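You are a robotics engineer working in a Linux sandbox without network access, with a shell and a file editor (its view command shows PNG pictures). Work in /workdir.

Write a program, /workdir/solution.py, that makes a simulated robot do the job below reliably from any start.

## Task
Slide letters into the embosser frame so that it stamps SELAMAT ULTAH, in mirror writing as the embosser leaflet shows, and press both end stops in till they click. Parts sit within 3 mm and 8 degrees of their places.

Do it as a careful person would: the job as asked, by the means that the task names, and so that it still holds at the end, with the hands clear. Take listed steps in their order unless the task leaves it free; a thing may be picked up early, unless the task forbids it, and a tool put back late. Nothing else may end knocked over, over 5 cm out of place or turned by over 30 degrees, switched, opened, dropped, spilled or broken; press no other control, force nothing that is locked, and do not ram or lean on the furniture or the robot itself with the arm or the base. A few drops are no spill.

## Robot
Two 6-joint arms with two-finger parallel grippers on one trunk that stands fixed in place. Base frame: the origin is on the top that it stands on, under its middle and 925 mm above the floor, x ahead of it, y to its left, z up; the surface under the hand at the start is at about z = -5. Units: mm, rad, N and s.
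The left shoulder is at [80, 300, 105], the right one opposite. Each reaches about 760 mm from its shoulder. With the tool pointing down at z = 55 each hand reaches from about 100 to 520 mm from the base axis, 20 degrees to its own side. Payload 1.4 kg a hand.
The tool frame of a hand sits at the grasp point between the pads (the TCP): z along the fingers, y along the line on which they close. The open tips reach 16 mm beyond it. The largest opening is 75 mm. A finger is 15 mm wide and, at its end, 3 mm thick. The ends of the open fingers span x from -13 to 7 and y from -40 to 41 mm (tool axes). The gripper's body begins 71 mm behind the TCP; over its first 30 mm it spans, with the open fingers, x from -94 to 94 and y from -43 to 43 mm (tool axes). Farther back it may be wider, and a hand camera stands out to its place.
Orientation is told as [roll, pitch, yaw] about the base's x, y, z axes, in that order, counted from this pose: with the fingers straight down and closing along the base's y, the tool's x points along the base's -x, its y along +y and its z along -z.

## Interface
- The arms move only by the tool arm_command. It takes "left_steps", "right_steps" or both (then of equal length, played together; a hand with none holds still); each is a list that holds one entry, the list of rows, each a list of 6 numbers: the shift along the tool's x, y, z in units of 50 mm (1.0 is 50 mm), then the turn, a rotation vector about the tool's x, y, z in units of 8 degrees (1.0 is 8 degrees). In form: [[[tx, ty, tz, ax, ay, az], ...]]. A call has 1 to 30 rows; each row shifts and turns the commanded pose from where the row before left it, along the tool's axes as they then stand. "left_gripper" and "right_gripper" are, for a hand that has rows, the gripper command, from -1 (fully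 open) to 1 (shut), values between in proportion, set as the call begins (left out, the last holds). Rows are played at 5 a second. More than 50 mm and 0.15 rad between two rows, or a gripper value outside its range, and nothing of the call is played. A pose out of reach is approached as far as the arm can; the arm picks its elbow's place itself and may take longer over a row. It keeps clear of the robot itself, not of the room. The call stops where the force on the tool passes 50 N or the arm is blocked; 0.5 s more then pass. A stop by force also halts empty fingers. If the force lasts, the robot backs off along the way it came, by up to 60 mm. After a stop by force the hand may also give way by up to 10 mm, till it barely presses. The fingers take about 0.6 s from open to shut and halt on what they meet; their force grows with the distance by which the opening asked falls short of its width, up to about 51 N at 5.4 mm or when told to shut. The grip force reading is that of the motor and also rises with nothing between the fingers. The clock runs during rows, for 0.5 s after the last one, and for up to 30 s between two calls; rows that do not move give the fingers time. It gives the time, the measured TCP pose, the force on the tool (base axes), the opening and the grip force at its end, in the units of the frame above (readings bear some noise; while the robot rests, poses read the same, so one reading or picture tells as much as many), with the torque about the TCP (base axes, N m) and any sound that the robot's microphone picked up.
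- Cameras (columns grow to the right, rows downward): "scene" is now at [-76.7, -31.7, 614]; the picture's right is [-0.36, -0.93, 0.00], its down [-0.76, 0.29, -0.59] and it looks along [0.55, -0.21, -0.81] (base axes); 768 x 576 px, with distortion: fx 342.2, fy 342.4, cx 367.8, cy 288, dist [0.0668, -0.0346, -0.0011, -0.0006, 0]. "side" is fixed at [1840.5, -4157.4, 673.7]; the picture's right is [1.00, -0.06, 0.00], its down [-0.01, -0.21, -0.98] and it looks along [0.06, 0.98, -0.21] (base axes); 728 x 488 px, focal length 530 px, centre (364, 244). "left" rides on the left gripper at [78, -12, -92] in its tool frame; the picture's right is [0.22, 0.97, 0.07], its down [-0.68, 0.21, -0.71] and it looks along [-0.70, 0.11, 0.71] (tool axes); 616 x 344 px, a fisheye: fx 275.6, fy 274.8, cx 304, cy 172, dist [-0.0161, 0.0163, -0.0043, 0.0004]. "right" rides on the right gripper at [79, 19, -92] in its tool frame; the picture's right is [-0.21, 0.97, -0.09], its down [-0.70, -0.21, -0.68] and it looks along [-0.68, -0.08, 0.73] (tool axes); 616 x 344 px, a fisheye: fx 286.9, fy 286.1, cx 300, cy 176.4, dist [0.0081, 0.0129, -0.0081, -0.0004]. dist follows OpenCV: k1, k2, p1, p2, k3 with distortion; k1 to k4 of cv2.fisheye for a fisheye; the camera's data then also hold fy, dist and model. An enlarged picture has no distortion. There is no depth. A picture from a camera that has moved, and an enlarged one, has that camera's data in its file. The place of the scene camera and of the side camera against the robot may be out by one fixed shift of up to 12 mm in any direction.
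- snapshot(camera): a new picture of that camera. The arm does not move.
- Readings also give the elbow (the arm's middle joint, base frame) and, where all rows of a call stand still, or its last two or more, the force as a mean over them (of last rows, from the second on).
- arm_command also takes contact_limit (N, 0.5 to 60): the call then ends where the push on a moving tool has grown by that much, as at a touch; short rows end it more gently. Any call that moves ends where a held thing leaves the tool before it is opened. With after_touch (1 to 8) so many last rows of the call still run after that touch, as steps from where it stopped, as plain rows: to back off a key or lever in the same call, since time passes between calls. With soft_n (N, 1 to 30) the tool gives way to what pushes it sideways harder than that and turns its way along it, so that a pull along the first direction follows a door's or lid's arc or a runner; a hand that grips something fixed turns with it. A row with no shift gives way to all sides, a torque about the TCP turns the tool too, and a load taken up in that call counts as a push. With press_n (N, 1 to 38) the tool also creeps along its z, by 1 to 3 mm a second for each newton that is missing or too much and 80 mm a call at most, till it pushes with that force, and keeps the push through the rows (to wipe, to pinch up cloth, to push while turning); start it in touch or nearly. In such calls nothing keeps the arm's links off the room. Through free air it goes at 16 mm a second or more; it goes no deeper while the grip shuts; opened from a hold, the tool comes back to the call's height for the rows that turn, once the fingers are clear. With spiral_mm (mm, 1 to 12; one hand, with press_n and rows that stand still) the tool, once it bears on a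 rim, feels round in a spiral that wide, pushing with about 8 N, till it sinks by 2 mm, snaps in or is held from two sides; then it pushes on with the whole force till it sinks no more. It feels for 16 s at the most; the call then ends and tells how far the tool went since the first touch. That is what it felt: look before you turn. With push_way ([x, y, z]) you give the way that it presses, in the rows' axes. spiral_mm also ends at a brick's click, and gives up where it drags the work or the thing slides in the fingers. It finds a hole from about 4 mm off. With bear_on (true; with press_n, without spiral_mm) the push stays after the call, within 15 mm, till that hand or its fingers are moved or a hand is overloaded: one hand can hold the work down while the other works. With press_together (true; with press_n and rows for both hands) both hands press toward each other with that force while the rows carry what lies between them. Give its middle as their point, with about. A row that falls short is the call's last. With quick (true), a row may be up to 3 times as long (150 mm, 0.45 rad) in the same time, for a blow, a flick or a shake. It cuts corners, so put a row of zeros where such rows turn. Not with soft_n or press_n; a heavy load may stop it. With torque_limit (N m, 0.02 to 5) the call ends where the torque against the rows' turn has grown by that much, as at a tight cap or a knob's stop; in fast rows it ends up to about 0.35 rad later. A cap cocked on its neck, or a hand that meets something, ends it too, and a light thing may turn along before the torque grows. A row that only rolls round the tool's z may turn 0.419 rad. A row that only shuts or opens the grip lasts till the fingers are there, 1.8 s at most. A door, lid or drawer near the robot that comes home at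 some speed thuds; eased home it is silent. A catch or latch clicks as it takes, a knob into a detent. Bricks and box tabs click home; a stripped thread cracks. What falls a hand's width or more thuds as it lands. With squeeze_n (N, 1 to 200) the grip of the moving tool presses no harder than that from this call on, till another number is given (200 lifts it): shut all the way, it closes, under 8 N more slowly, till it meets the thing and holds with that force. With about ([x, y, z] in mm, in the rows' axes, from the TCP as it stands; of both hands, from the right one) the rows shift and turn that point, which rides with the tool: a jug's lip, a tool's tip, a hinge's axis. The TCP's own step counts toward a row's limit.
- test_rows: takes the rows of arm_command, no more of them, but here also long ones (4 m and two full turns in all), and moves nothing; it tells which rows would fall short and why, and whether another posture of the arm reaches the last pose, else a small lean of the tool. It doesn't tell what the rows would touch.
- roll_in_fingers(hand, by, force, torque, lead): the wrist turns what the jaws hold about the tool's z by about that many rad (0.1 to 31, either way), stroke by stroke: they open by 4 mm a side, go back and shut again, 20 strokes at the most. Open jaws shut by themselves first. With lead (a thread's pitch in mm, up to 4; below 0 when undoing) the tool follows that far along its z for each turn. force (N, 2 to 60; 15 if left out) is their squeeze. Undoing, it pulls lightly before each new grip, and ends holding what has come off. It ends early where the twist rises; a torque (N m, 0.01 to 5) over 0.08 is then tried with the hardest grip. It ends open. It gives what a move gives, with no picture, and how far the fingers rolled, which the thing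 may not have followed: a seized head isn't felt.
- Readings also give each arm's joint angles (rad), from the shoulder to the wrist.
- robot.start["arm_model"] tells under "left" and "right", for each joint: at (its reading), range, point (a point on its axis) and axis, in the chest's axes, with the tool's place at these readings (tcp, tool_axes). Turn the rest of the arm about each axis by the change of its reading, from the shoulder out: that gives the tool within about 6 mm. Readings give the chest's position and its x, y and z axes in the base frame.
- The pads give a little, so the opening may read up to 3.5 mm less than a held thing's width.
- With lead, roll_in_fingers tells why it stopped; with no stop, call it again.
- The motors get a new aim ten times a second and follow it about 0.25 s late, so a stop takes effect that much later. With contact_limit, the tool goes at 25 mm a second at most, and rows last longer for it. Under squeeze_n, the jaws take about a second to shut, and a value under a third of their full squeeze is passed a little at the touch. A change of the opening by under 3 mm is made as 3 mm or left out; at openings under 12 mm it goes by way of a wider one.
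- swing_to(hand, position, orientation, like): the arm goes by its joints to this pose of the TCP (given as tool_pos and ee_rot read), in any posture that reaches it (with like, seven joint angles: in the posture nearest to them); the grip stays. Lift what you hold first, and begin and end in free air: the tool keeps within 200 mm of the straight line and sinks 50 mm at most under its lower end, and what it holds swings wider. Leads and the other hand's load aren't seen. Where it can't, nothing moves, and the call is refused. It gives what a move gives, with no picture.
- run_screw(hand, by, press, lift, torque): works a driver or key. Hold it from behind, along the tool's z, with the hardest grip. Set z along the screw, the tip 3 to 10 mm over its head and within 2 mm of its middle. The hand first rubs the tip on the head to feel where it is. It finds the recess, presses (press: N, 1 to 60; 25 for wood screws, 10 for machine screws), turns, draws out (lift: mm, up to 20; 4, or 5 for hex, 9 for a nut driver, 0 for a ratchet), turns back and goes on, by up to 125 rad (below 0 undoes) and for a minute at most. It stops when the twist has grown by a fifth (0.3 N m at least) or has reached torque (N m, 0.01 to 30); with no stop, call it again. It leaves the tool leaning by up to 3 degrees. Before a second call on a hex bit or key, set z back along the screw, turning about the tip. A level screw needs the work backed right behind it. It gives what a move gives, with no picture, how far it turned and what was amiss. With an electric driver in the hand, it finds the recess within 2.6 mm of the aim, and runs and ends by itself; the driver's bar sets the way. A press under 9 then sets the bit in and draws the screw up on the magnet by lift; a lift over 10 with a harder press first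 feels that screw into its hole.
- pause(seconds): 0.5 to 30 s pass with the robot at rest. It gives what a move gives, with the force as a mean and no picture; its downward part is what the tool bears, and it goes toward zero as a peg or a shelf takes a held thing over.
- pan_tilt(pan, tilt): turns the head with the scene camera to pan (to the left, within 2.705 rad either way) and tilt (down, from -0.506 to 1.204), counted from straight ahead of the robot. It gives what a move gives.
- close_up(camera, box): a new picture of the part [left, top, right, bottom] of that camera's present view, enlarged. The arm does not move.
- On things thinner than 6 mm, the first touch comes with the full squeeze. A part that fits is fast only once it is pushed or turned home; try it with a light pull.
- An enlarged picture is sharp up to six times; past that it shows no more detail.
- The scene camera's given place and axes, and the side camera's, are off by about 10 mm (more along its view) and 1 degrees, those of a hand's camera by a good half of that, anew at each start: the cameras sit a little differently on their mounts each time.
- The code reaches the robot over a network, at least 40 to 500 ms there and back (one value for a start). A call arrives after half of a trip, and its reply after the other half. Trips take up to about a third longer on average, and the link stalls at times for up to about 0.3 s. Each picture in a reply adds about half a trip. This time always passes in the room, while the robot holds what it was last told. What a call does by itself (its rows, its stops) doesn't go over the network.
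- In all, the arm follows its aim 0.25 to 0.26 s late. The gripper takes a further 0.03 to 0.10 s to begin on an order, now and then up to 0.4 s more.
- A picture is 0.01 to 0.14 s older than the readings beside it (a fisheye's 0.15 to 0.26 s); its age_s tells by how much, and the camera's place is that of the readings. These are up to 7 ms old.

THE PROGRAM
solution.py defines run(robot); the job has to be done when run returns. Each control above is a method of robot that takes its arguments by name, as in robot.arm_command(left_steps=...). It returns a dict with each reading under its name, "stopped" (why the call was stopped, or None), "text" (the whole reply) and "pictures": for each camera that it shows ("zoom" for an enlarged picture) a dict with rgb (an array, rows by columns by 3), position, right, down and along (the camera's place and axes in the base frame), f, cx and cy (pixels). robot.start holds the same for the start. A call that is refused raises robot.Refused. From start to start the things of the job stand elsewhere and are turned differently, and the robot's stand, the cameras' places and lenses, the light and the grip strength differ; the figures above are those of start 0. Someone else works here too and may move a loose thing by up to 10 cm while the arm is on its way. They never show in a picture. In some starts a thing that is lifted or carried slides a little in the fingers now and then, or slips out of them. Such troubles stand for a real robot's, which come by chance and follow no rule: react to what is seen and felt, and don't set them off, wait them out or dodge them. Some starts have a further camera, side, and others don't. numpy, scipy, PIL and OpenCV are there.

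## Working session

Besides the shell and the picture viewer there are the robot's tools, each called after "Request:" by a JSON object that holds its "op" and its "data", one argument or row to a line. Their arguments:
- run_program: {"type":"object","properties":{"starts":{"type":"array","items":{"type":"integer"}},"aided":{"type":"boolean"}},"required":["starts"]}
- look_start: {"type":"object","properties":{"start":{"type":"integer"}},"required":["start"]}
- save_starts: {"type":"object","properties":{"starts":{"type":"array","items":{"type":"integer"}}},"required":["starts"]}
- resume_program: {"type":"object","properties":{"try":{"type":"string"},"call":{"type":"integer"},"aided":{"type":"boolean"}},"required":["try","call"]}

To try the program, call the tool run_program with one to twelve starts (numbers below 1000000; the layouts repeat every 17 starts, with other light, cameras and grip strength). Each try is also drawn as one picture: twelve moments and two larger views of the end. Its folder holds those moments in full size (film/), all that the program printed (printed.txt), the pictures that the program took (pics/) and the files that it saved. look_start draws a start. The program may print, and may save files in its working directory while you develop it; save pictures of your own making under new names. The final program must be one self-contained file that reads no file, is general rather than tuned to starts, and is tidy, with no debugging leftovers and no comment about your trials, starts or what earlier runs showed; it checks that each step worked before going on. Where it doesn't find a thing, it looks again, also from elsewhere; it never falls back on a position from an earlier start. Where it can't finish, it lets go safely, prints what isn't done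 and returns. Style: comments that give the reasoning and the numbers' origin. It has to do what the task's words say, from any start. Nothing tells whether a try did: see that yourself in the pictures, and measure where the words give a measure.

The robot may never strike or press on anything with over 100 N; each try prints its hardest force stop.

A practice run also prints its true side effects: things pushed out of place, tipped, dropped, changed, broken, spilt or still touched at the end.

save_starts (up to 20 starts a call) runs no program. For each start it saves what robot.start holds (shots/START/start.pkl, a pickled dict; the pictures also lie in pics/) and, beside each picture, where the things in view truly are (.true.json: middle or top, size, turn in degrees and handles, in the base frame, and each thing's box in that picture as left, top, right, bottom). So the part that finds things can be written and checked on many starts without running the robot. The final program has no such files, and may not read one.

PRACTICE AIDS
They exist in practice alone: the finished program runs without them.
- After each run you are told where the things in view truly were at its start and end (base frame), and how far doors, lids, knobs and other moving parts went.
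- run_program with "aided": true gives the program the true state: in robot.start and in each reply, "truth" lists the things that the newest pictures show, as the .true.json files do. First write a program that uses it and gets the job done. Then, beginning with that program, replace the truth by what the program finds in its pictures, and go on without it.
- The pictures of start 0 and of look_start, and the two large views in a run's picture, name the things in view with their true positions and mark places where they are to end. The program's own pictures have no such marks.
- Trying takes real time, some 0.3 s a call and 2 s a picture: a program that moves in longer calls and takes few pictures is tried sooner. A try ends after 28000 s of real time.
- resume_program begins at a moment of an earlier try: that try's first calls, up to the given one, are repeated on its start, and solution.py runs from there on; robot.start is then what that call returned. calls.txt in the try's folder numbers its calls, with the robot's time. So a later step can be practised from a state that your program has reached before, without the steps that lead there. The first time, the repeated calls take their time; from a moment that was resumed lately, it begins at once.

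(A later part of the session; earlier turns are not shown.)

Request:
{"op": "run_program", "data": {
  "starts": [0,1,6,13,8,12,2,5,7,10],
  "aided": true
}}

```text
start 0: the program ran to its end; ended at 1585 s after 950 calls; force stops 0; side effects: none; picture: runs/018_start0/film.png
truly, at the start (base frame, mm): letter s tile middle [365.0, 113.0, 21.0], turned 98.0 degrees; letter e tile middle [179.0, -221.0, 21.0], turned -156.0 degrees; letter l tile middle [494.0, -303.0, 21.0], turned 20.0 degrees; letter a tile middle [323.0, 10.0, 21.0], turned -114.0 degrees; letter m tile middle [471.0, -45.0, 21.0], turned -31.0 degrees; letter a tile middle [205.0, -123.0, 21.0], turned 63.0 degrees; letter t tile middle [223.0, -277.0, 21.0], turned 178.0 degrees; letter u tile middle [273.0, 197.0, 21.0], turned -159.0 degrees; letter a tile middle [408.0, -390.0, 21.0], turned -45.0 degrees; letter l tile middle [483.0, -101.0, 21.0], turned -147.0 degrees; letter t tile middle [438.0, -140.0, 21.0], turned 156.0 degrees; letter h tile middle [437.0, -89.0, 21.0], turned 112.0 degrees; end stop middle [464.0, 71.0, 19.0], turned 126.0 degrees; end stop middle [382.0, 5.0, 19.0], turned 100.0 degrees; letter f tile middle [326.0, -348.0, 21.0], turned -89.0 degrees; embosser board middle [334.0, -122.0, 7.0], turned -89.0 degrees
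truly, at the end (base frame, mm): letter s tile middle [327.0, -203.0, 35.0], turned 91.0 degrees; letter e tile middle [326.0, -181.0, 35.0], turned -89.0 degrees; letter l tile middle [277.0, -160.0, 35.0], turned -89.0 degrees; letter a tile middle [326.0, -95.0, 35.0], turned -89.0 degrees; letter m tile middle [326.0, -116.0, 35.0], turned -89.0 degrees; letter a tile middle [326.0, -138.0, 35.0], turned -89.0 degrees; letter t tile middle [325.0, -73.0, 35.0], turned -89.0 degrees; letter u tile middle [277.0, -182.0, 35.0], turned -89.0 degrees; letter a tile middle [213.0, 117.0, 21.0], turned -20.0 degrees; letter l tile middle [326.0, -159.0, 35.0], turned -89.0 degrees; letter t tile middle [275.0, -75.0, 38.0], turned -56.0 degrees; letter h tile middle [437.0, -89.0, 21.0], turned 112.0 degrees; end stop middle [325.0, -49.0, 33.0], turned 92.0 degrees; end stop middle [239.0, 49.0, 23.0], turned -110.0 degrees; embosser board middle [334.0, -122.0, 7.0], turned -89.0 degrees; embosser frame middle [301.0, -124.0, 20.0], turned -89.0 degrees
Trying again: dropped.
Trying again: dropped.
Trying again: dropped.
Trying again: dropped.
Trying again: dropped.
Trying again: dropped.
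Trying again: dropped.
CRASH RuntimeError('dev cap')

start 1: the program ran to its end; ended at 1227 s after 950 calls; force stops 0; side effects: the hand isn't clear of em u1; picture: runs/018_start1/film.png
truly, at the start (base frame, mm): letter s tile middle [345.0, 4.0, 14.0], turned -5.0 degrees; letter a tile middle [380.0, 251.0, 14.0], turned -62.0 degrees; letter m tile middle [405.0, -79.0, 14.0], turned 131.0 degrees; letter a tile middle [447.0, 322.0, 14.0], turned -9.0 degrees; letter t tile middle [371.0, -40.0, 14.0], turned 109.0 degrees; letter u tile middle [214.0, 311.0, 14.0], turned -75.0 degrees; letter a tile middle [380.0, 15.0, 14.0], turned -127.0 degrees; letter l tile middle [344.0, -234.0, 14.0], turned 57.0 degrees; letter h tile middle [268.0, -32.0, 14.0], turned 6.0 degrees; end stop middle [426.0, 137.0, 13.0], turned 122.0 degrees; end stop middle [450.0, 101.0, 13.0], turned 95.0 degrees; letter k tile middle [326.0, 274.0, 14.0], turned -96.0 degrees; letter f tile middle [286.0, -97.0, 14.0], turned -96.0 degrees; embosser board middle [315.0, 87.0, 3.0], turned -96.0 degrees; embosser frame middle [288.0, 90.0, 13.0], turned -96.0 degrees; embosser leaflet middle [585.0, 59.0, 129.0], turned -97.0 degrees
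truly, at the end (base frame, mm): letter s tile middle [301.0, 24.0, 26.0], turned -96.0 degrees; letter e tile middle [303.0, 41.0, 26.0], turned -96.0 degrees; letter l tile middle [305.0, 59.0, 26.0], turned -96.0 degrees; letter a tile middle [311.0, 112.0, 26.0], turned -96.0 degrees; letter m tile middle [309.0, 95.0, 26.0], turned -96.0 degrees; letter a tile middle [389.0, 75.0, 13.0], turned -85.0 degrees; letter t tile middle [371.0, -40.0, 14.0], turned 109.0 degrees; letter u tile middle [262.0, 46.0, 26.0], turned -96.0 degrees; letter a tile middle [307.0, 77.0, 26.0], turned -96.0 degrees; letter l tile middle [272.0, 138.0, 26.0], turned -96.0 degrees; letter t tile middle [313.0, 130.0, 26.0], turned -96.0 degrees; letter h tile middle [259.0, -36.0, 14.0], turned 11.0 degrees; end stop middle [315.0, 150.0, 24.0], turned 84.0 degrees; end stop middle [450.0, 101.0, 13.0], turned 95.0 degrees; embosser frame middle [288.0, 91.0, 13.0], turned -96.0 degrees; embosser board middle [315.0, 87.0, 3.0], turned -96.0 degrees
Trying again: dropped.
Trying again: dropped.
Trying again: the fingers hold 21.6 mm, not the tile's 16.9.
Trying again: dropped.
Trying again: dropped.
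Trying again: dropped.
CRASH RuntimeError('dev cap')

start 6: the program ran to its end; ended at 1552 s after 950 calls; force stops 0; side effects: the hand isn't clear of em stop0; picture: runs/018_start6/film.png
truly, at the start (base frame, mm): letter s tile middle [298.0, -449.0, 17.0], turned 52.0 degrees; letter e tile middle [246.0, 51.0, 17.0], turned -172.0 degrees; letter l tile middle [384.0, -285.0, 17.0], turned -52.0 degrees; letter a tile middle [487.0, -315.0, 17.0], turned 163.0 degrees; letter m tile middle [515.0, -50.0, 17.0], turned 23.0 degrees; letter a tile middle [431.0, -215.0, 17.0], turned -19.0 degrees; letter t tile middle [261.0, -367.0, 17.0], turned 16.0 degrees; letter u tile middle [414.0, -42.0, 17.0], turned 10.0 degrees; letter a tile middle [216.0, -377.0, 17.0], turned 38.0 degrees; letter l tile middle [282.0, 142.0, 17.0], turned 82.0 degrees; letter t tile middle [430.0, -148.0, 17.0], turned -33.0 degrees; letter h tile middle [414.0, -107.0, 17.0], turned -33.0 degrees; end stop middle [505.0, 29.0, 15.0], turned 21.0 degrees; end stop middle [443.0, 130.0, 15.0], turned 25.0 degrees; letter f tile middle [351.0, -328.0, 17.0], turned -91.0 degrees; embosser frame middle [335.0, -115.0, 16.0], turned -91.0 degrees
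truly, at the end (base frame, mm): letter s tile middle [358.0, -190.0, 30.0], turned -91.0 degrees; letter e tile middle [358.0, -170.0, 30.0], turned -90.0 degrees; letter l tile middle [313.0, -148.0, 30.0], turned -91.0 degrees; letter a tile middle [360.0, -129.0, 30.0], turned -91.0 degrees; letter m tile middle [360.0, -108.0, 30.0], turned -90.0 degrees; letter a tile middle [314.0, -108.0, 30.0], turned -91.0 degrees; letter t tile middle [313.0, -128.0, 30.0], turned -91.0 degrees; letter u tile middle [312.0, -169.0, 30.0], turned -92.0 degrees; letter a tile middle [361.0, -88.0, 30.0], turned -92.0 degrees; letter l tile middle [359.0, -149.0, 30.0], turned -91.0 degrees; letter t tile middle [361.0, -68.0, 30.0], turned -91.0 degrees; letter h tile middle [314.0, -88.0, 30.0], turned 89.0 degrees; end stop middle [301.0, 41.0, 15.0], turned -61.0 degrees; end stop middle [361.0, -45.0, 28.0], turned -91.0 degrees; letter k tile middle [361.0, 97.0, 17.0], turned -91.0 degrees; embosser frame middle [336.0, -115.0, 16.0], turned -91.0 degrees
Trying again: dropped.
Trying again: dropped.
Trying again: dropped.
Trying again: the right arm stopped: stopped in row 24 (right hand): the held thing left the tool; the commanded pose is now the measured one.
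Trying again: dropped.
CRASH RuntimeError('dev cap')

start 13: the program ran to its end; ended at 1740 s after 950 calls; force stops 1, the hardest at 50 N; side effects: none; picture: runs/018_start13/film.png
truly, at the start (base frame, mm): letter s tile middle [441.0, -61.0, 17.0], turned 75.0 degrees; letter e tile middle [495.0, -122.0, 17.0], turned -170.0 degrees; letter l tile middle [498.0, 344.0, 17.0], turned -121.0 degrees; letter a tile middle [486.0, -161.0, 17.0], turned 131.0 degrees; letter m tile middle [264.0, -187.0, 17.0], turned 107.0 degrees; letter a tile middle [440.0, 56.0, 17.0], turned -174.0 degrees; letter t tile middle [519.0, 190.0, 17.0], turned 166.0 degrees; letter u tile middle [272.0, 181.0, 17.0], turned -50.0 degrees; letter a tile middle [345.0, -68.0, 17.0], turned 73.0 degrees; letter l tile middle [505.0, -45.0, 17.0], turned 11.0 degrees; letter t tile middle [255.0, 43.0, 17.0], turned 80.0 degrees; letter h tile middle [325.0, 327.0, 17.0], turned 114.0 degrees; end stop middle [423.0, -180.0, 15.0], turned 15.0 degrees; end stop middle [511.0, 133.0, 15.0], turned 47.0 degrees; letter k tile middle [391.0, 255.0, 17.0], turned -95.0 degrees; letter f tile middle [360.0, -129.0, 17.0], turned -95.0 degrees
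truly, at the end (base frame, mm): letter s tile middle [372.0, -6.0, 27.0], turned 86.0 degrees; letter e tile middle [374.0, 13.0, 27.0], turned -94.0 degrees; letter l tile middle [375.0, 31.0, 27.0], turned -94.0 degrees; letter a tile middle [336.0, 70.0, 27.0], turned -94.0 degrees; letter m tile middle [378.0, 68.0, 27.0], turned -94.0 degrees; letter a tile middle [377.0, 49.0, 27.0], turned -94.0 degrees; letter t tile middle [335.0, 52.0, 27.0], turned -94.0 degrees; letter u tile middle [332.0, 16.0, 27.0], turned -94.0 degrees; letter a tile middle [379.0, 86.0, 27.0], turned -94.0 degrees; letter l tile middle [333.0, 34.0, 27.0], turned -94.0 degrees; letter t tile middle [381.0, 104.0, 27.0], turned -94.0 degrees; letter h tile middle [337.0, 89.0, 27.0], turned 86.0 degrees; end stop middle [325.0, 114.0, 30.0], turned -23.0 degrees; end stop middle [382.0, 125.0, 25.0], turned -95.0 degrees; embosser frame middle [356.0, 63.0, 16.0], turned -94.0 degrees; embosser board middle [385.0, 62.0, 7.0], turned -94.0 degrees
Trying again: dropped.
Trying again: dropped.
Trying again: dropped.
Trying again: dropped.
Trying again: the fingers hold 22.8 mm, not the tile's 17.4.
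Trying again: the right arm stopped: stopped in row 1 (right hand): the force on the tool passed its limit at 50 N (the readings are from after the stop); the commanded pose is now the measured one.
Trying again: the left hand is held 9 mm off its aim.
Trying again: dropped.
Trying again: dropped.
Trying again: dropped.
CRASH RuntimeError('dev cap')

start 8: the program ran to its end; ended at 969 s after 685 calls; force stops 0; side effects: none; picture: runs/018_start8/film.png
truly, at the start (base frame, mm): letter s tile middle [401.0, 36.0, 17.0], turned -92.0 degrees; letter e tile middle [446.0, 31.0, 17.0], turned 112.0 degrees; letter l tile middle [406.0, -143.0, 17.0], turned 50.0 degrees; letter a tile middle [487.0, -93.0, 17.0], turned -144.0 degrees; letter m tile middle [400.0, -76.0, 17.0], turned 112.0 degrees; letter a tile middle [201.0, 85.0, 17.0], turned -179.0 degrees; letter t tile middle [442.0, -281.0, 17.0], turned -113.0 degrees; letter u tile middle [489.0, -265.0, 17.0], turned -165.0 degrees; letter a tile middle [482.0, 101.0, 17.0], turned -19.0 degrees; letter l tile middle [287.0, -415.0, 17.0], turned 159.0 degrees; letter t tile middle [465.0, 183.0, 17.0], turned -24.0 degrees; letter h tile middle [234.0, -4.0, 17.0], turned 29.0 degrees; end stop middle [304.0, 197.0, 16.0], turned 68.0 degrees; end stop middle [187.0, -251.0, 16.0], turned -78.0 degrees; letter f tile middle [332.0, -302.0, 17.0], turned -91.0 degrees; letter k tile middle [342.0, 139.0, 17.0], turned -91.0 degrees
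truly, at the end (base frame, mm): letter s tile middle [401.0, 36.0, 17.0], turned -92.0 degrees; letter e tile middle [446.0, 31.0, 17.0], turned 112.0 degrees; letter l tile middle [406.0, -144.0, 17.0], turned 50.0 degrees; letter a tile middle [487.0, -93.0, 17.0], turned -144.0 degrees; letter m tile middle [400.0, -77.0, 17.0], turned 112.0 degrees; letter a tile middle [201.0, 85.0, 17.0], turned -179.0 degrees; letter t tile middle [442.0, -281.0, 17.0], turned -113.0 degrees; letter u tile middle [489.0, -265.0, 17.0], turned -165.0 degrees; letter a tile middle [483.0, 101.0, 17.0], turned -19.0 degrees; letter l tile middle [287.0, -415.0, 17.0], turned 159.0 degrees; letter t tile middle [465.0, 183.0, 17.0], turned -24.0 degrees; letter h tile middle [234.0, -4.0, 17.0], turned 29.0 degrees; end stop middle [342.0, -9.0, 27.0], turned -91.0 degrees; end stop middle [293.0, -29.0, 27.0], turned -91.0 degrees; letter f tile middle [333.0, -302.0, 17.0], turned -91.0 degrees; letter k tile middle [342.0, 139.0, 17.0], turned -91.0 degrees
Trying again: the end stop doesn't click.
Trying again: the end stop doesn't click.
Trying again: the end stop doesn't click.
Trying again: the end stop doesn't click.
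Trying again: the end stop doesn't click.
Trying again: the end stop doesn't click.
Trying again: the end stop doesn't click.
Trying again: the end stop doesn't click.
Trying again: the end stop doesn't click.
Trying again: the end stop doesn't click.
Trying again: the end stop doesn't click.
Trying again: the end stop doesn't click.
Giving up: the stop can't be set.
Not done: stop of ULTAH

start 12: the program ran to its end; ended at 1108 s after 648 calls; force stops 0; side effects: none; picture: runs/018_start12/film.png
truly, at the start (base frame, mm): letter s tile middle [432.0, 65.0, 10.0], turned 54.0 degrees; letter e tile middle [360.0, 36.0, 10.0], turned -70.0 degrees; letter l tile middle [341.0, -436.0, 10.0], turned -42.0 degrees; letter a tile middle [211.0, -164.0, 10.0], turned 69.0 degrees; letter m tile middle [324.0, -288.0, 10.0], turned 159.0 degrees; letter a tile middle [195.0, -127.0, 10.0], turned 150.0 degrees; letter t tile middle [338.0, -18.0, 10.0], turned -179.0 degrees; letter u tile middle [401.0, 22.0, 10.0], turned -161.0 degrees; letter a tile middle [435.0, -311.0, 10.0], turned 72.0 degrees; letter l tile middle [431.0, 114.0, 10.0], turned 40.0 degrees; letter t tile middle [256.0, 168.0, 10.0], turned -67.0 degrees; letter h tile middle [181.0, -305.0, 10.0], turned 144.0 degrees; end stop middle [421.0, -154.0, 9.0], turned 69.0 degrees; end stop middle [436.0, -54.0, 9.0], turned -110.0 degrees; letter f tile middle [290.0, -305.0, 10.0], turned -92.0 degrees; embosser leaflet middle [573.0, -171.0, 108.0], turned -91.0 degrees
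truly, at the end (base frame, mm): letter s tile middle [432.0, 65.0, 10.0], turned 54.0 degrees; letter e tile middle [360.0, 36.0, 10.0], turned -70.0 degrees; letter l tile middle [341.0, -436.0, 10.0], turned -42.0 degrees; letter a tile middle [211.0, -164.0, 10.0], turned 69.0 degrees; letter m tile middle [324.0, -288.0, 10.0], turned 159.0 degrees; letter a tile middle [195.0, -127.0, 10.0], turned 150.0 degrees; letter t tile middle [338.0, -18.0, 10.0], turned -179.0 degrees; letter u tile middle [401.0, 22.0, 10.0], turned -161.0 degrees; letter a tile middle [435.0, -311.0, 10.0], turned 72.0 degrees; letter l tile middle [431.0, 114.0, 10.0], turned 40.0 degrees; letter t tile middle [257.0, 168.0, 10.0], turned -67.0 degrees; letter h tile middle [181.0, -305.0, 10.0], turned 144.0 degrees; end stop middle [301.0, -67.0, 19.0], turned 87.0 degrees; end stop middle [261.0, -83.0, 19.0], turned 88.0 degrees; letter f tile middle [290.0, -305.0, 10.0], turned -92.0 degrees; embosser frame middle [279.0, -125.0, 9.0], turned -92.0 degrees
Trying again: the end stop doesn't click.
Trying again: the end stop doesn't click.
Trying again: the end stop doesn't click.
Trying again: the end stop doesn't click.
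Trying again: the end stop doesn't click.
Trying again: the end stop doesn't click.
Trying again: the end stop doesn't click.
Trying again: the end stop doesn't click.
Trying again: the end stop doesn't click.
Trying again: the end stop doesn't click.
Trying again: the end stop doesn't click.
Trying again: the end stop doesn't click.
Giving up: the stop can't be set.
Not done: stop of ULTAH

start 2: the program ran to its end; ended at 1166 s after 701 calls; force stops 0; side effects: none; picture: runs/018_start2/film.png
truly, at the start (base frame, mm): letter s tile middle [417.0, -207.0, 17.0], turned -72.0 degrees; letter e tile middle [484.0, 210.0, 17.0], turned -23.0 degrees; letter l tile middle [232.0, -290.0, 17.0], turned 42.0 degrees; letter a tile middle [353.0, -338.0, 17.0], turned 73.0 degrees; letter m tile middle [453.0, 98.0, 17.0], turned 90.0 degrees; letter a tile middle [576.0, 133.0, 6.0], turned -79.0 degrees; letter t tile middle [479.0, -268.0, 17.0], turned 22.0 degrees; letter u tile middle [521.0, 181.0, 17.0], turned -173.0 degrees; letter a tile middle [489.0, -23.0, 17.0], turned 159.0 degrees; letter l tile middle [269.0, 64.0, 17.0], turned 88.0 degrees; letter t tile middle [187.0, -120.0, 6.0], turned 134.0 degrees; letter h tile middle [432.0, -82.0, 17.0], turned -92.0 degrees; end stop middle [482.0, -137.0, 16.0], turned 104.0 degrees; end stop middle [269.0, -56.0, 16.0], turned 2.0 degrees; letter f tile middle [361.0, -218.0, 17.0], turned -94.0 degrees; letter k tile middle [386.0, 180.0, 17.0], turned -94.0 degrees
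truly, at the end (base frame, mm): letter s tile middle [371.0, -88.0, 29.0], turned 86.0 degrees; letter e tile middle [372.0, -69.0, 29.0], turned -94.0 degrees; letter l tile middle [330.0, -47.0, 29.0], turned -94.0 degrees; letter a tile middle [375.0, -31.0, 29.0], turned -94.0 degrees; letter m tile middle [375.0, -12.0, 29.0], turned -94.0 degrees; letter a tile middle [332.0, -9.0, 29.0], turned -94.0 degrees; letter t tile middle [378.0, 26.0, 29.0], turned -94.0 degrees; letter u tile middle [329.0, -66.0, 29.0], turned -94.0 degrees; letter a tile middle [377.0, 7.0, 29.0], turned -94.0 degrees; letter l tile middle [373.0, -50.0, 29.0], turned -94.0 degrees; letter t tile middle [331.0, -28.0, 29.0], turned -94.0 degrees; letter h tile middle [333.0, 9.0, 29.0], turned -94.0 degrees; end stop middle [334.0, 31.0, 27.0], turned 85.0 degrees; end stop middle [379.0, 47.0, 27.0], turned -94.0 degrees; letter f tile middle [361.0, -218.0, 17.0], turned -94.0 degrees; letter k tile middle [386.0, 180.0, 17.0], turned -94.0 degrees
All letters are set and both end stops have clicked.

start 5: the program ran to its end; ended at 1233 s after 830 calls; force stops 0; side effects: none; picture: runs/018_start5/film.png
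truly, at the start (base frame, mm): letter s tile middle [211.0, -319.0, 16.0], turned -44.0 degrees; letter e tile middle [432.0, -329.0, 16.0], turned 71.0 degrees; letter l tile middle [414.0, 145.0, 16.0], turned -42.0 degrees; letter a tile middle [489.0, -52.0, 16.0], turned 4.0 degrees; letter m tile middle [305.0, -342.0, 16.0], turned -116.0 degrees; letter a tile middle [449.0, -41.0, 16.0], turned -11.0 degrees; letter t tile middle [422.0, -225.0, 16.0], turned -53.0 degrees; letter u tile middle [496.0, -101.0, 16.0], turned -164.0 degrees; letter a tile middle [516.0, 90.0, 16.0], turned 174.0 degrees; letter l tile middle [247.0, -223.0, 16.0], turned -133.0 degrees; letter t tile middle [514.0, 13.0, 16.0], turned 11.0 degrees; letter h tile middle [487.0, -200.0, 16.0], turned -171.0 degrees; end stop middle [263.0, -110.0, 14.0], turned -77.0 degrees; end stop middle [314.0, -231.0, 14.0], turned -173.0 degrees; letter f tile middle [338.0, -300.0, 16.0], turned -97.0 degrees; letter k tile middle [384.0, 93.0, 16.0], turned -97.0 degrees
truly, at the end (base frame, mm): letter s tile middle [355.0, -173.0, 28.0], turned -97.0 degrees; letter e tile middle [357.0, -154.0, 28.0], turned -97.0 degrees; letter l tile middle [317.0, -130.0, 28.0], turned -97.0 degrees; letter a tile middle [321.0, -93.0, 28.0], turned -97.0 degrees; letter m tile middle [364.0, -98.0, 28.0], turned -97.0 degrees; letter a tile middle [362.0, -116.0, 28.0], turned -97.0 degrees; letter t tile middle [368.0, -60.0, 28.0], turned -97.0 degrees; letter u tile middle [314.0, -149.0, 28.0], turned -97.0 degrees; letter a tile middle [366.0, -79.0, 28.0], turned -97.0 degrees; letter l tile middle [360.0, -135.0, 28.0], turned -97.0 degrees; letter t tile middle [319.0, -111.0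, 28.0], turned -97.0 degrees; letter h tile middle [325.0, -57.0, 31.0], turned -134.0 degrees; end stop middle [263.0, -110.0, 14.0], turned -77.0 degrees; end stop middle [370.0, -39.0, 26.0], turned -96.0 degrees; letter f tile middle [338.0, -300.0, 16.0], turned -97.0 degrees; embosser frame middle [341.0, -101.0, 15.0], turned -97.0 degrees
Trying again: the H isn't seen standing in the channel.
Trying again: the H isn't seen standing in the channel.
Trying again: the H isn't seen standing in the channel.
Trying again: the H isn't seen standing in the channel.
Trying again: the H isn't seen standing in the channel.
Trying again: the H isn't seen standing in the channel.
Trying again: the H isn't seen standing in the channel.
Trying again: the H isn't seen standing in the channel.
Trying again: the H isn't seen standing in the channel.
Trying again: the H isn't seen standing in the channel.
Trying again: the H isn't seen standing in the channel.
Trying again: the H isn't seen standing in the channel.
Giving up: the H can't be set.
Not done: H of ULTAH, stop of ULTAH

start 7: the program ran to its end; ended at 761 s after 588 calls; force stops 0; side effects: none; picture: runs/018_start7/film.png
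truly, at the start (base frame, mm): letter s tile middle [401.0, -360.0, 12.0], turned 81.0 degrees; letter e tile middle [370.0, -202.0, 12.0], turned -32.0 degrees; letter l tile middle [438.0, 173.0, 12.0], turned 175.0 degrees; letter a tile middle [486.0, -190.0, 12.0], turned -90.0 degrees; letter m tile middle [222.0, 63.0, 12.0], turned 42.0 degrees; letter a tile middle [435.0, -141.0, 12.0], turned -143.0 degrees; letter t tile middle [274.0, -103.0, 12.0], turned 89.0 degrees; letter u tile middle [438.0, 100.0, 12.0], turned -3.0 degrees; letter a tile middle [430.0, -54.0, 12.0], turned 10.0 degrees; letter l tile middle [301.0, -285.0, 12.0], turned -39.0 degrees; letter t tile middle [496.0, 19.0, 12.0], turned 1.0 degrees; letter h tile middle [270.0, -140.0, 12.0], turned -5.0 degrees; end stop middle [530.0, -172.0, 10.0], turned -47.0 degrees; end stop middle [538.0, -237.0, 10.0], turned 31.0 degrees; letter f tile middle [385.0, -269.0, 12.0], turned -86.0 degrees; letter k tile middle [360.0, 120.0, 12.0], turned -86.0 degrees
truly, at the end (base frame, mm): letter s tile middle [379.0, -142.0, 24.0], turned -86.0 degrees; letter e tile middle [378.0, -124.0, 24.0], turned -86.0 degrees; letter l tile middle [334.0, -108.0, 24.0], turned -86.0 degrees; letter a tile middle [373.0, -49.0, 24.0], turned -86.0 degrees; letter m tile middle [374.0, -68.0, 24.0], turned -86.0 degrees; letter a tile middle [375.0, -86.0, 24.0], turned -86.0 degrees; letter t tile middle [333.0, -89.0, 24.0], turned -86.0 degrees; letter u tile middle [335.0, -126.0, 24.0], turned -86.0 degrees; letter a tile middle [331.0, -71.0, 24.0], turned -86.0 degrees; letter l tile middle [377.0, -105.0, 24.0], turned -86.0 degrees; letter t tile middle [371.0, -31.0, 24.0],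 turned -86.0 degrees; letter h tile middle [330.0, -52.0, 24.0], turned 94.0 degrees; end stop middle [329.0, -31.0, 22.0], turned 94.0 degrees; end stop middle [370.0, -10.0, 22.0], turned 93.0 degrees; letter f tile middle [385.0, -269.0, 12.0], turned -86.0 degrees; letter k tile middle [360.0, 120.0, 12.0], turned -86.0 degrees
All letters are set and both end stops have clicked.

start 10: the program ran to its end; ended at 861 s after 562 calls; force stops 0; side effects: none; picture: runs/018_start10/film.png
truly, at the start (base frame, mm): letter s tile middle [496.0, -183.0, 15.0], turned -24.0 degrees; letter e tile middle [445.0, 14.0, 15.0], turned 14.0 degrees; letter l tile middle [380.0, -215.0, 15.0], turned -110.0 degrees; letter a tile middle [526.0, 89.0, 15.0], turned -15.0 degrees; letter m tile middle [530.0, -96.0, 15.0], turned -23.0 degrees; letter a tile middle [481.0, 33.0, 15.0], turned -4.0 degrees; letter t tile middle [254.0, 162.0, 15.0], turned -48.0 degrees; letter u tile middle [365.0, 223.0, 15.0], turned -12.0 degrees; letter a tile middle [485.0, -38.0, 15.0], turned 71.0 degrees; letter l tile middle [253.0, -110.0, 15.0], turned 12.0 degrees; letter t tile middle [302.0, -320.0, 15.0], turned -149.0 degrees; letter h tile middle [263.0, -175.0, 15.0], turned -16.0 degrees; end stop middle [497.0, -274.0, 13.0], turned -136.0 degrees; end stop middle [583.0, -173.0, 2.0], turned 69.0 degrees; letter f tile middle [400.0, -297.0, 15.0], turned -84.0 degrees; letter k tile middle [360.0, 111.0, 15.0], turned -84.0 degrees
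truly, at the end (base frame, mm): letter s tile middle [390.0, -164.0, 28.0], turned 96.0 degrees; letter e tile middle [388.0, -144.0, 28.0], turned -84.0 degrees; letter l tile middle [386.0, -125.0, 28.0], turned -84.0 degrees; letter a tile middle [379.0, -66.0, 28.0], turned -84.0 degrees; letter m tile middle [382.0, -86.0, 28.0], turned -84.0 degrees; letter a tile middle [384.0, -105.0, 28.0], turned -84.0 degrees; letter t tile middle [339.0, -110.0, 28.0], turned -84.0 degrees; letter u tile middle [343.0, -149.0, 28.0], turned -84.0 degrees; letter a tile middle [337.0, -90.0, 28.0], turned -84.0 degrees; letter l tile middle [341.0, -129.0, 28.0], turned -84.0 degrees; letter t tile middle [378.0, -47.0, 28.0], turned -84.0 degrees; letter h tile middle [335.0, -71.0, 28.0], turned 96.0 degrees; end stop middle [376.0, -25.0, 27.0], turned -83.0 degrees; end stop middle [333.0, -49.0, 27.0], turned 96.0 degrees; letter f tile middle [400.0, -297.0, 15.0], turned -84.0 degrees; letter k tile middle [360.0, 111.0, 15.0], turned -84.0 degrees
All letters are set and both end stops have clicked.
```

```bash
cd /workdir/dev; for s in 8 12; do echo == $s; grep -E "true tilt|pick|heard|TROUBLE" ../runs/018_start$s/dev.txt | head -24 | cut -c1-130; done; echo == 5; grep -n -m1 "TROUBLE" ../runs/018_start5/dev.txt; n=$(grep -n -m1 "TROUBLE" ../runs/018_start5/dev.txt | cut -d: -f1); sed -n "$((n-22)),$((n+8))p" ../runs/018_start5/dev.txt | cut -c1-220; cat t_fr.py show.py
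```

```text
== 8
[73] pick stop left [304.3 197.8  34.6] tilt 8 cost 0.1 to frame
[94] heard: snap [0.4, -0.1, 13.4]
[145] true tilt 0
[149] true tilt 0
[149] pick stop right [ 188.8 -253.4   32.6] tilt -35 cost 0.8 to [216.2 -56.9  21.4]
[169] pick stop left [ 246.6 -116.1   32.8] tilt 35 cost 1.7 to [266.5 119.4   9.4]
[182] true tilt 180
[185] true tilt 180
[185] pick stop left [264.7 117.5  34.8] tilt 8 cost 0.1 to frame
[229] TROUBLE the end stop doesn't click
[254] TROUBLE the end stop doesn't click
[279] TROUBLE the end stop doesn't click
[308] TROUBLE the end stop doesn't click
[337] TROUBLE the end stop doesn't click
[441] TROUBLE the end stop doesn't click
[474] TROUBLE the end stop doesn't click
[501] TROUBLE the end stop doesn't click
[528] TROUBLE the end stop doesn't click
[631] TROUBLE the end stop doesn't click
[658] TROUBLE the end stop doesn't click
[684] TROUBLE the end stop doesn't click
== 12
[74] pick stop right [ 404.1 -162.1   27.2] tilt 3 cost 0.0 to frame
[95] heard: snap [-0.6, -0.8, 14.9]
[99] true tilt 0
[101] true tilt 0
[101] pick stop right [416. -66.  24.] tilt 35 cost 0.8 to [ 366.3 -102.4   12.7]
[123] pick stop left [364.8 -95.2  23.8] tilt 35 cost 0.7 to [232.9  61.1   2.4]
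[137] true tilt 180
[140] true tilt 180
[140] pick stop right [233.7  60.4  29.1] tilt 4 cost 0.0 to frame
[181] TROUBLE the end stop doesn't click
[206] TROUBLE the end stop doesn't click
[232] TROUBLE the end stop doesn't click
[257] TROUBLE the end stop doesn't click
[282] TROUBLE the end stop doesn't click
[385] TROUBLE the end stop doesn't click
[419] TROUBLE the end stop doesn't click
[447] TROUBLE the end stop doesn't click
[479] TROUBLE the end stop doesn't click
[583] TROUBLE the end stop doesn't click
[616] TROUBLE the end stop doesn't click
[647] TROUBLE the end stop doesn't click
== 5
182:[594] TROUBLE the H isn't seen standing in the channel
[523]   gap 16.9
[531] identify [305.6  58.   13.5] A [305.2  56.7  16.1] 140 1.0
[535] identify [305.2  56.7  16.1] A [306.4  55.6  15.4] 140 1.0
[535] pick A right [306.   55.9  32.8] tilt 0 cost 0.1 to frame
[539]   gap 16.9
[541]   held slip [-0.5  0.2 -0.1] frame [ 0.3 -0.7  2.4] rel [-3.6  4.4 24.5 10.2 -7.7  0.4] F [-2.1, -1.5, 0.2] [0.64, 0.88]
[543]   held slip [-0.6  0.  -0.2] frame [ 0.1 -0.3  1.9] rel [-4.9  5.3 16.  10.5 -7.   0.5] F [1.5, 3.7, 0.6] [0.7, 0.86]
[546]   dip [-1.9  0.7 -1.6 -0.   0.3  0.3] depth 6.5 tips 0.9 F [-0.5, 1.8, 3.8] 0.82
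[553]   part A right 41.9 [-1.6  0.5 -0.1  0.3  0.6 -0.6] [0.9, 0.68, 0.63]
[560]   part A right 0.1 [ 0.4  0.   0.7 -0.1  0.5  0.4] [0.86, 0.64, 0.59]
[563] identify [ 487.1 -200.9   10.4] H [ 486.  -198.4   10.2] 9 1.0
[563] pick H right [ 483.7 -198.6   28.3] tilt 9 cost 0.1 to frame
[567]   gap 16.9
[569]   held slip [-0.4  0.6 -0.1] frame [-0.8 -0.7  1.7] rel [-2.3  5.3 27.  10.5 -7.1  0.8] F [0.1, -0.7, 0.8] [0.64, 0.89]
[571]   held slip [-0.5  0.4 -0.2] frame [-0.3  0.   1.9] rel [-2.8  3.1 11.9  9.7 -7.5  0.6] F [0.3, -0.2, 0.9] [0.66, 0.89]
[574]   dip [-3.6 -1.3  3.8 -0.7  1.3  0.1] depth 6.5 tips 7.0 F [-0.2, 0.7, 8.3] 0.84
[580]   part H right None [-2.3  2.2 -1.1 -0.6  0.6 -0.8] [0.91, 0.35, 0.27]
[582]   part H right None [-0.7  3.1  1.9  1.3  0.5 -0.3] [0.91, 0.4, 0.44]
[584]   part H right 21.2 [ 0.7 -1.3  2.6  0.3 -0.5 -1.1] [0.85, 0.53, 0.49]
[590]   part H right None [-5.8 -2.7 -1.6 -0.4  0.4  0.6] [0.85, 0.17, 0.23]
[592]   part H right None [ 5.2  1.3  1.3  0.   0.6 -1.1] [0.82, 0.3, 0.27]
[594]   part H right None [ 5.8  0.8 -0.  -0.1 -0.9 -0.1] [0.79, 0.34, 0.33]
[594] TROUBLE the H isn't seen standing in the channel
[596] identify [212.  -43.5  13.1] -
[598]   part H right None [-5.5 -0.8 -0.2 -0.2 -0.   0.6] [0.86, 0.17, 0.25]
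[600]   part H right None [ 5.6  0.8  1.9  0.2  0.5 -0.8] [0.8, 0.34, 0.25]
[602]   part H right None [ 4.7  0.7  1.6  0.2 -0.5 -0.5] [0.72, 0.28, 0.33]
[602] TROUBLE the H isn't seen standing in the channel
[604] identify [210.4 -41.2  13.1] -
[606]   part H right None [-5.9 -0.8 -0.5 -0.   0.4  0.7] [0.86, 0.15, 0.23]
[608]   part H right None [ 5.5  1.2  1.   0.6  0.4 -0.9] [0.83, 0.33, 0.26]
import sys; from logs import *
run,st,a,b=map(int,sys.argv[1:5]); keys=sys.argv[5:]; last={}
for n,name,kw,r,dt in load(run,st):
    for t in r.get('truth') or []:
        if any(k in t['name'] for k in keys):
            v=np.r_[t['centre'],t['yaw'],t['tilt']]; L=last.setdefault(t['name'],[])
            if not any(np.abs(v-w).max()<2.5 for w in L):
                L.append(v)
                if a<=n<=b: print(n,t['name'],v)
"""show.py run start cols width n n n ... : the zooms of these calls with the fitted edges"""
import sys; from logs import *; from mont import mont
def show(run,start,ns,cols=3,w=500,over=True,out='/workdir/view/a.png',crop=None):
    L=load(run,start); ims=[]
    for n in ns:
        c=[r for k,name,kw,r,_ in L if k==n and 'zoom' in r.get('pictures',{})]
        if not c: print('no picture',n); continue
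        im=cv2.imread(c[0]['pictures']['zoom']['file'])
        if over:
            F=[kw for k,name,kw,r,_ in L if name=='note' and kw.get('fit')==n]
            for c in {f.get('cls') for f in F}:
                    kw=max([f for f in F if f.get('cls')==c],key=lambda f:f.get('share',0))
                    for u,v in np.array(kw['pixels'],float).reshape(-1,2): cv2.circle(im,(int(u*16),int(v*16)),10,(0,255,0),-1,cv2.LINE_AA,4)
        if crop: h=im.shape[0]; im=im[int(crop[1]*h):int(crop[3]*h),int(crop[0]*h):int(crop[2]*h)]
        im=im[::-1,::-1].copy(); im=cv2.resize(im,(w,w*im.shape[0]//im.shape[1]),interpolation=cv2.INTER_CUBIC if w>im.shape[1] else cv2.INTER_AREA)
        cv2.putText(im,str(n),(4,18),0,0.6,(0,255,255),2); ims.append(im)
    mont(ims,out,cols)
if __name__=='__main__':
    a=[int(x) for x in sys.argv[1:]]
    show(a[0],a[1],a[4:],a[2],abs(a[3]),a[3]>0)
```

```bash
cd /workdir/dev; cat t_tr.py; python t_tr.py 18 5 569 592 "letter h" | cut -c1-150; python show.py 18 5 3 440 571 574 580 582 584 590
```

```text
import sys; from logs import *
run,st,a,b=map(int,sys.argv[1:5]); keys=sys.argv[5:]
for n,name,kw,r,dt in load(run,st):
    if a<=n<=b and r.get('truth'):
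        print(n,name,[ {k:v for k,v in t.items() if k not in('box','size','handles')} for t in r['truth'] if any(k in str(t.get('name')) for k in keys)])
569 close_up [{'name': 'letter h tile', 'centre': [328.0, -51.0, 56.0], 'yaw': -96.0, 'tilt': 13, 'foot_top_z': [42.0, 69.0]}]
570 arm_command [{'name': 'letter h tile', 'centre': [326.0, -51.0, 41.0], 'yaw': -96.0, 'tilt': 12, 'foot_top_z': [28.0, 54.0]}]
571 close_up [{'name': 'letter h tile', 'centre': [326.0, -51.0, 41.0], 'yaw': -96.0, 'tilt': 12, 'foot_top_z': [28.0, 54.0]}]
572 arm_command [{'name': 'letter h tile', 'centre': [327.0, -59.0, 35.0], 'yaw': -96.0, 'tilt': 12, 'foot_top_z': [21.0, 48.0]}]
573 arm_command [{'name': 'letter h tile', 'centre': [323.0, -51.0, 34.0], 'yaw': -96.0, 'tilt': 1, 'foot_top_z': [23.0, 44.0]}]
574 close_up [{'name': 'letter h tile', 'centre': [323.0, -51.0, 34.0], 'yaw': -96.0, 'tilt': 1, 'foot_top_z': [23.0, 44.0]}]
575 arm_command [{'name': 'letter h tile', 'centre': [322.0, -52.0, 34.0], 'yaw': -96.0, 'tilt': 1, 'foot_top_z': [24.0, 45.0]}]
576 arm_command [{'name': 'letter h tile', 'centre': [323.0, -52.0, 31.0], 'yaw': -98.0, 'tilt': 18, 'foot_top_z': [18.0, 44.0]}]
577 arm_command [{'name': 'letter h tile', 'centre': [323.0, -52.0, 31.0], 'yaw': -98.0, 'tilt': 18, 'foot_top_z': [18.0, 44.0]}]
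578 arm_command [{'name': 'letter h tile', 'centre': [323.0, -52.0, 31.0], 'yaw': -98.0, 'tilt': 18, 'foot_top_z': [18.0, 44.0]}]
579 arm_command [{'name': 'letter h tile', 'centre': [323.0, -52.0, 31.0], 'yaw': -98.0, 'tilt': 18, 'foot_top_z': [18.0, 44.0]}]
580 close_up [{'name': 'letter h tile', 'centre': [323.0, -52.0, 31.0], 'yaw': -98.0, 'tilt': 18, 'foot_top_z': [18.0, 44.0]}]
581 arm_command [{'name': 'letter h tile', 'centre': [323.0, -52.0, 31.0], 'yaw': -98.0, 'tilt': 18, 'foot_top_z': [18.0, 44.0]}]
582 close_up [{'name': 'letter h tile', 'centre': [323.0, -52.0, 31.0], 'yaw': -98.0, 'tilt': 18, 'foot_top_z': [18.0, 44.0]}]
583 arm_command [{'name': 'letter h tile', 'centre': [323.0, -52.0, 31.0], 'yaw': -98.0, 'tilt': 18, 'foot_top_z': [18.0, 44.0]}]
584 close_up [{'name': 'letter h tile', 'centre': [323.0, -52.0, 31.0], 'yaw': -98.0, 'tilt': 18, 'foot_top_z': [18.0, 44.0]}]
585 arm_command [{'name': 'letter h tile', 'centre': [323.0, -52.0, 31.0], 'yaw': -98.0, 'tilt': 18, 'foot_top_z': [18.0, 44.0]}]
586 arm_command [{'name': 'letter h tile', 'centre': [323.0, -52.0, 31.0], 'yaw': -98.0, 'tilt': 18, 'foot_top_z': [18.0, 44.0]}]
587 arm_command [{'name': 'letter h tile', 'centre': [321.0, -64.0, 33.0], 'yaw': -155.0, 'tilt': 30, 'foot_top_z': [17.0, 50.0]}]
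588 arm_command [{'name': 'letter h tile', 'centre': [321.0, -63.0, 34.0], 'yaw': -162.0, 'tilt': 31, 'foot_top_z': [17.0, 50.0]}]
589 arm_command [{'name': 'letter h tile', 'centre': [325.0, -57.0, 31.0], 'yaw': -134.0, 'tilt': 15, 'foot_top_z': [17.0, 45.0]}]
590 close_up [{'name': 'letter h tile', 'centre': [325.0, -57.0, 31.0], 'yaw': -134.0, 'tilt': 15, 'foot_top_z': [17.0, 45.0]}]
591 arm_command [{'name': 'letter h tile', 'centre': [325.0, -57.0, 31.0], 'yaw': -134.0, 'tilt': 15, 'foot_top_z': [17.0, 45.0]}]
592 close_up [{'name': 'letter h tile', 'centre': [325.0, -57.0, 31.0], 'yaw': -134.0, 'tilt': 15, 'foot_top_z': [17.0, 45.0]}]
```

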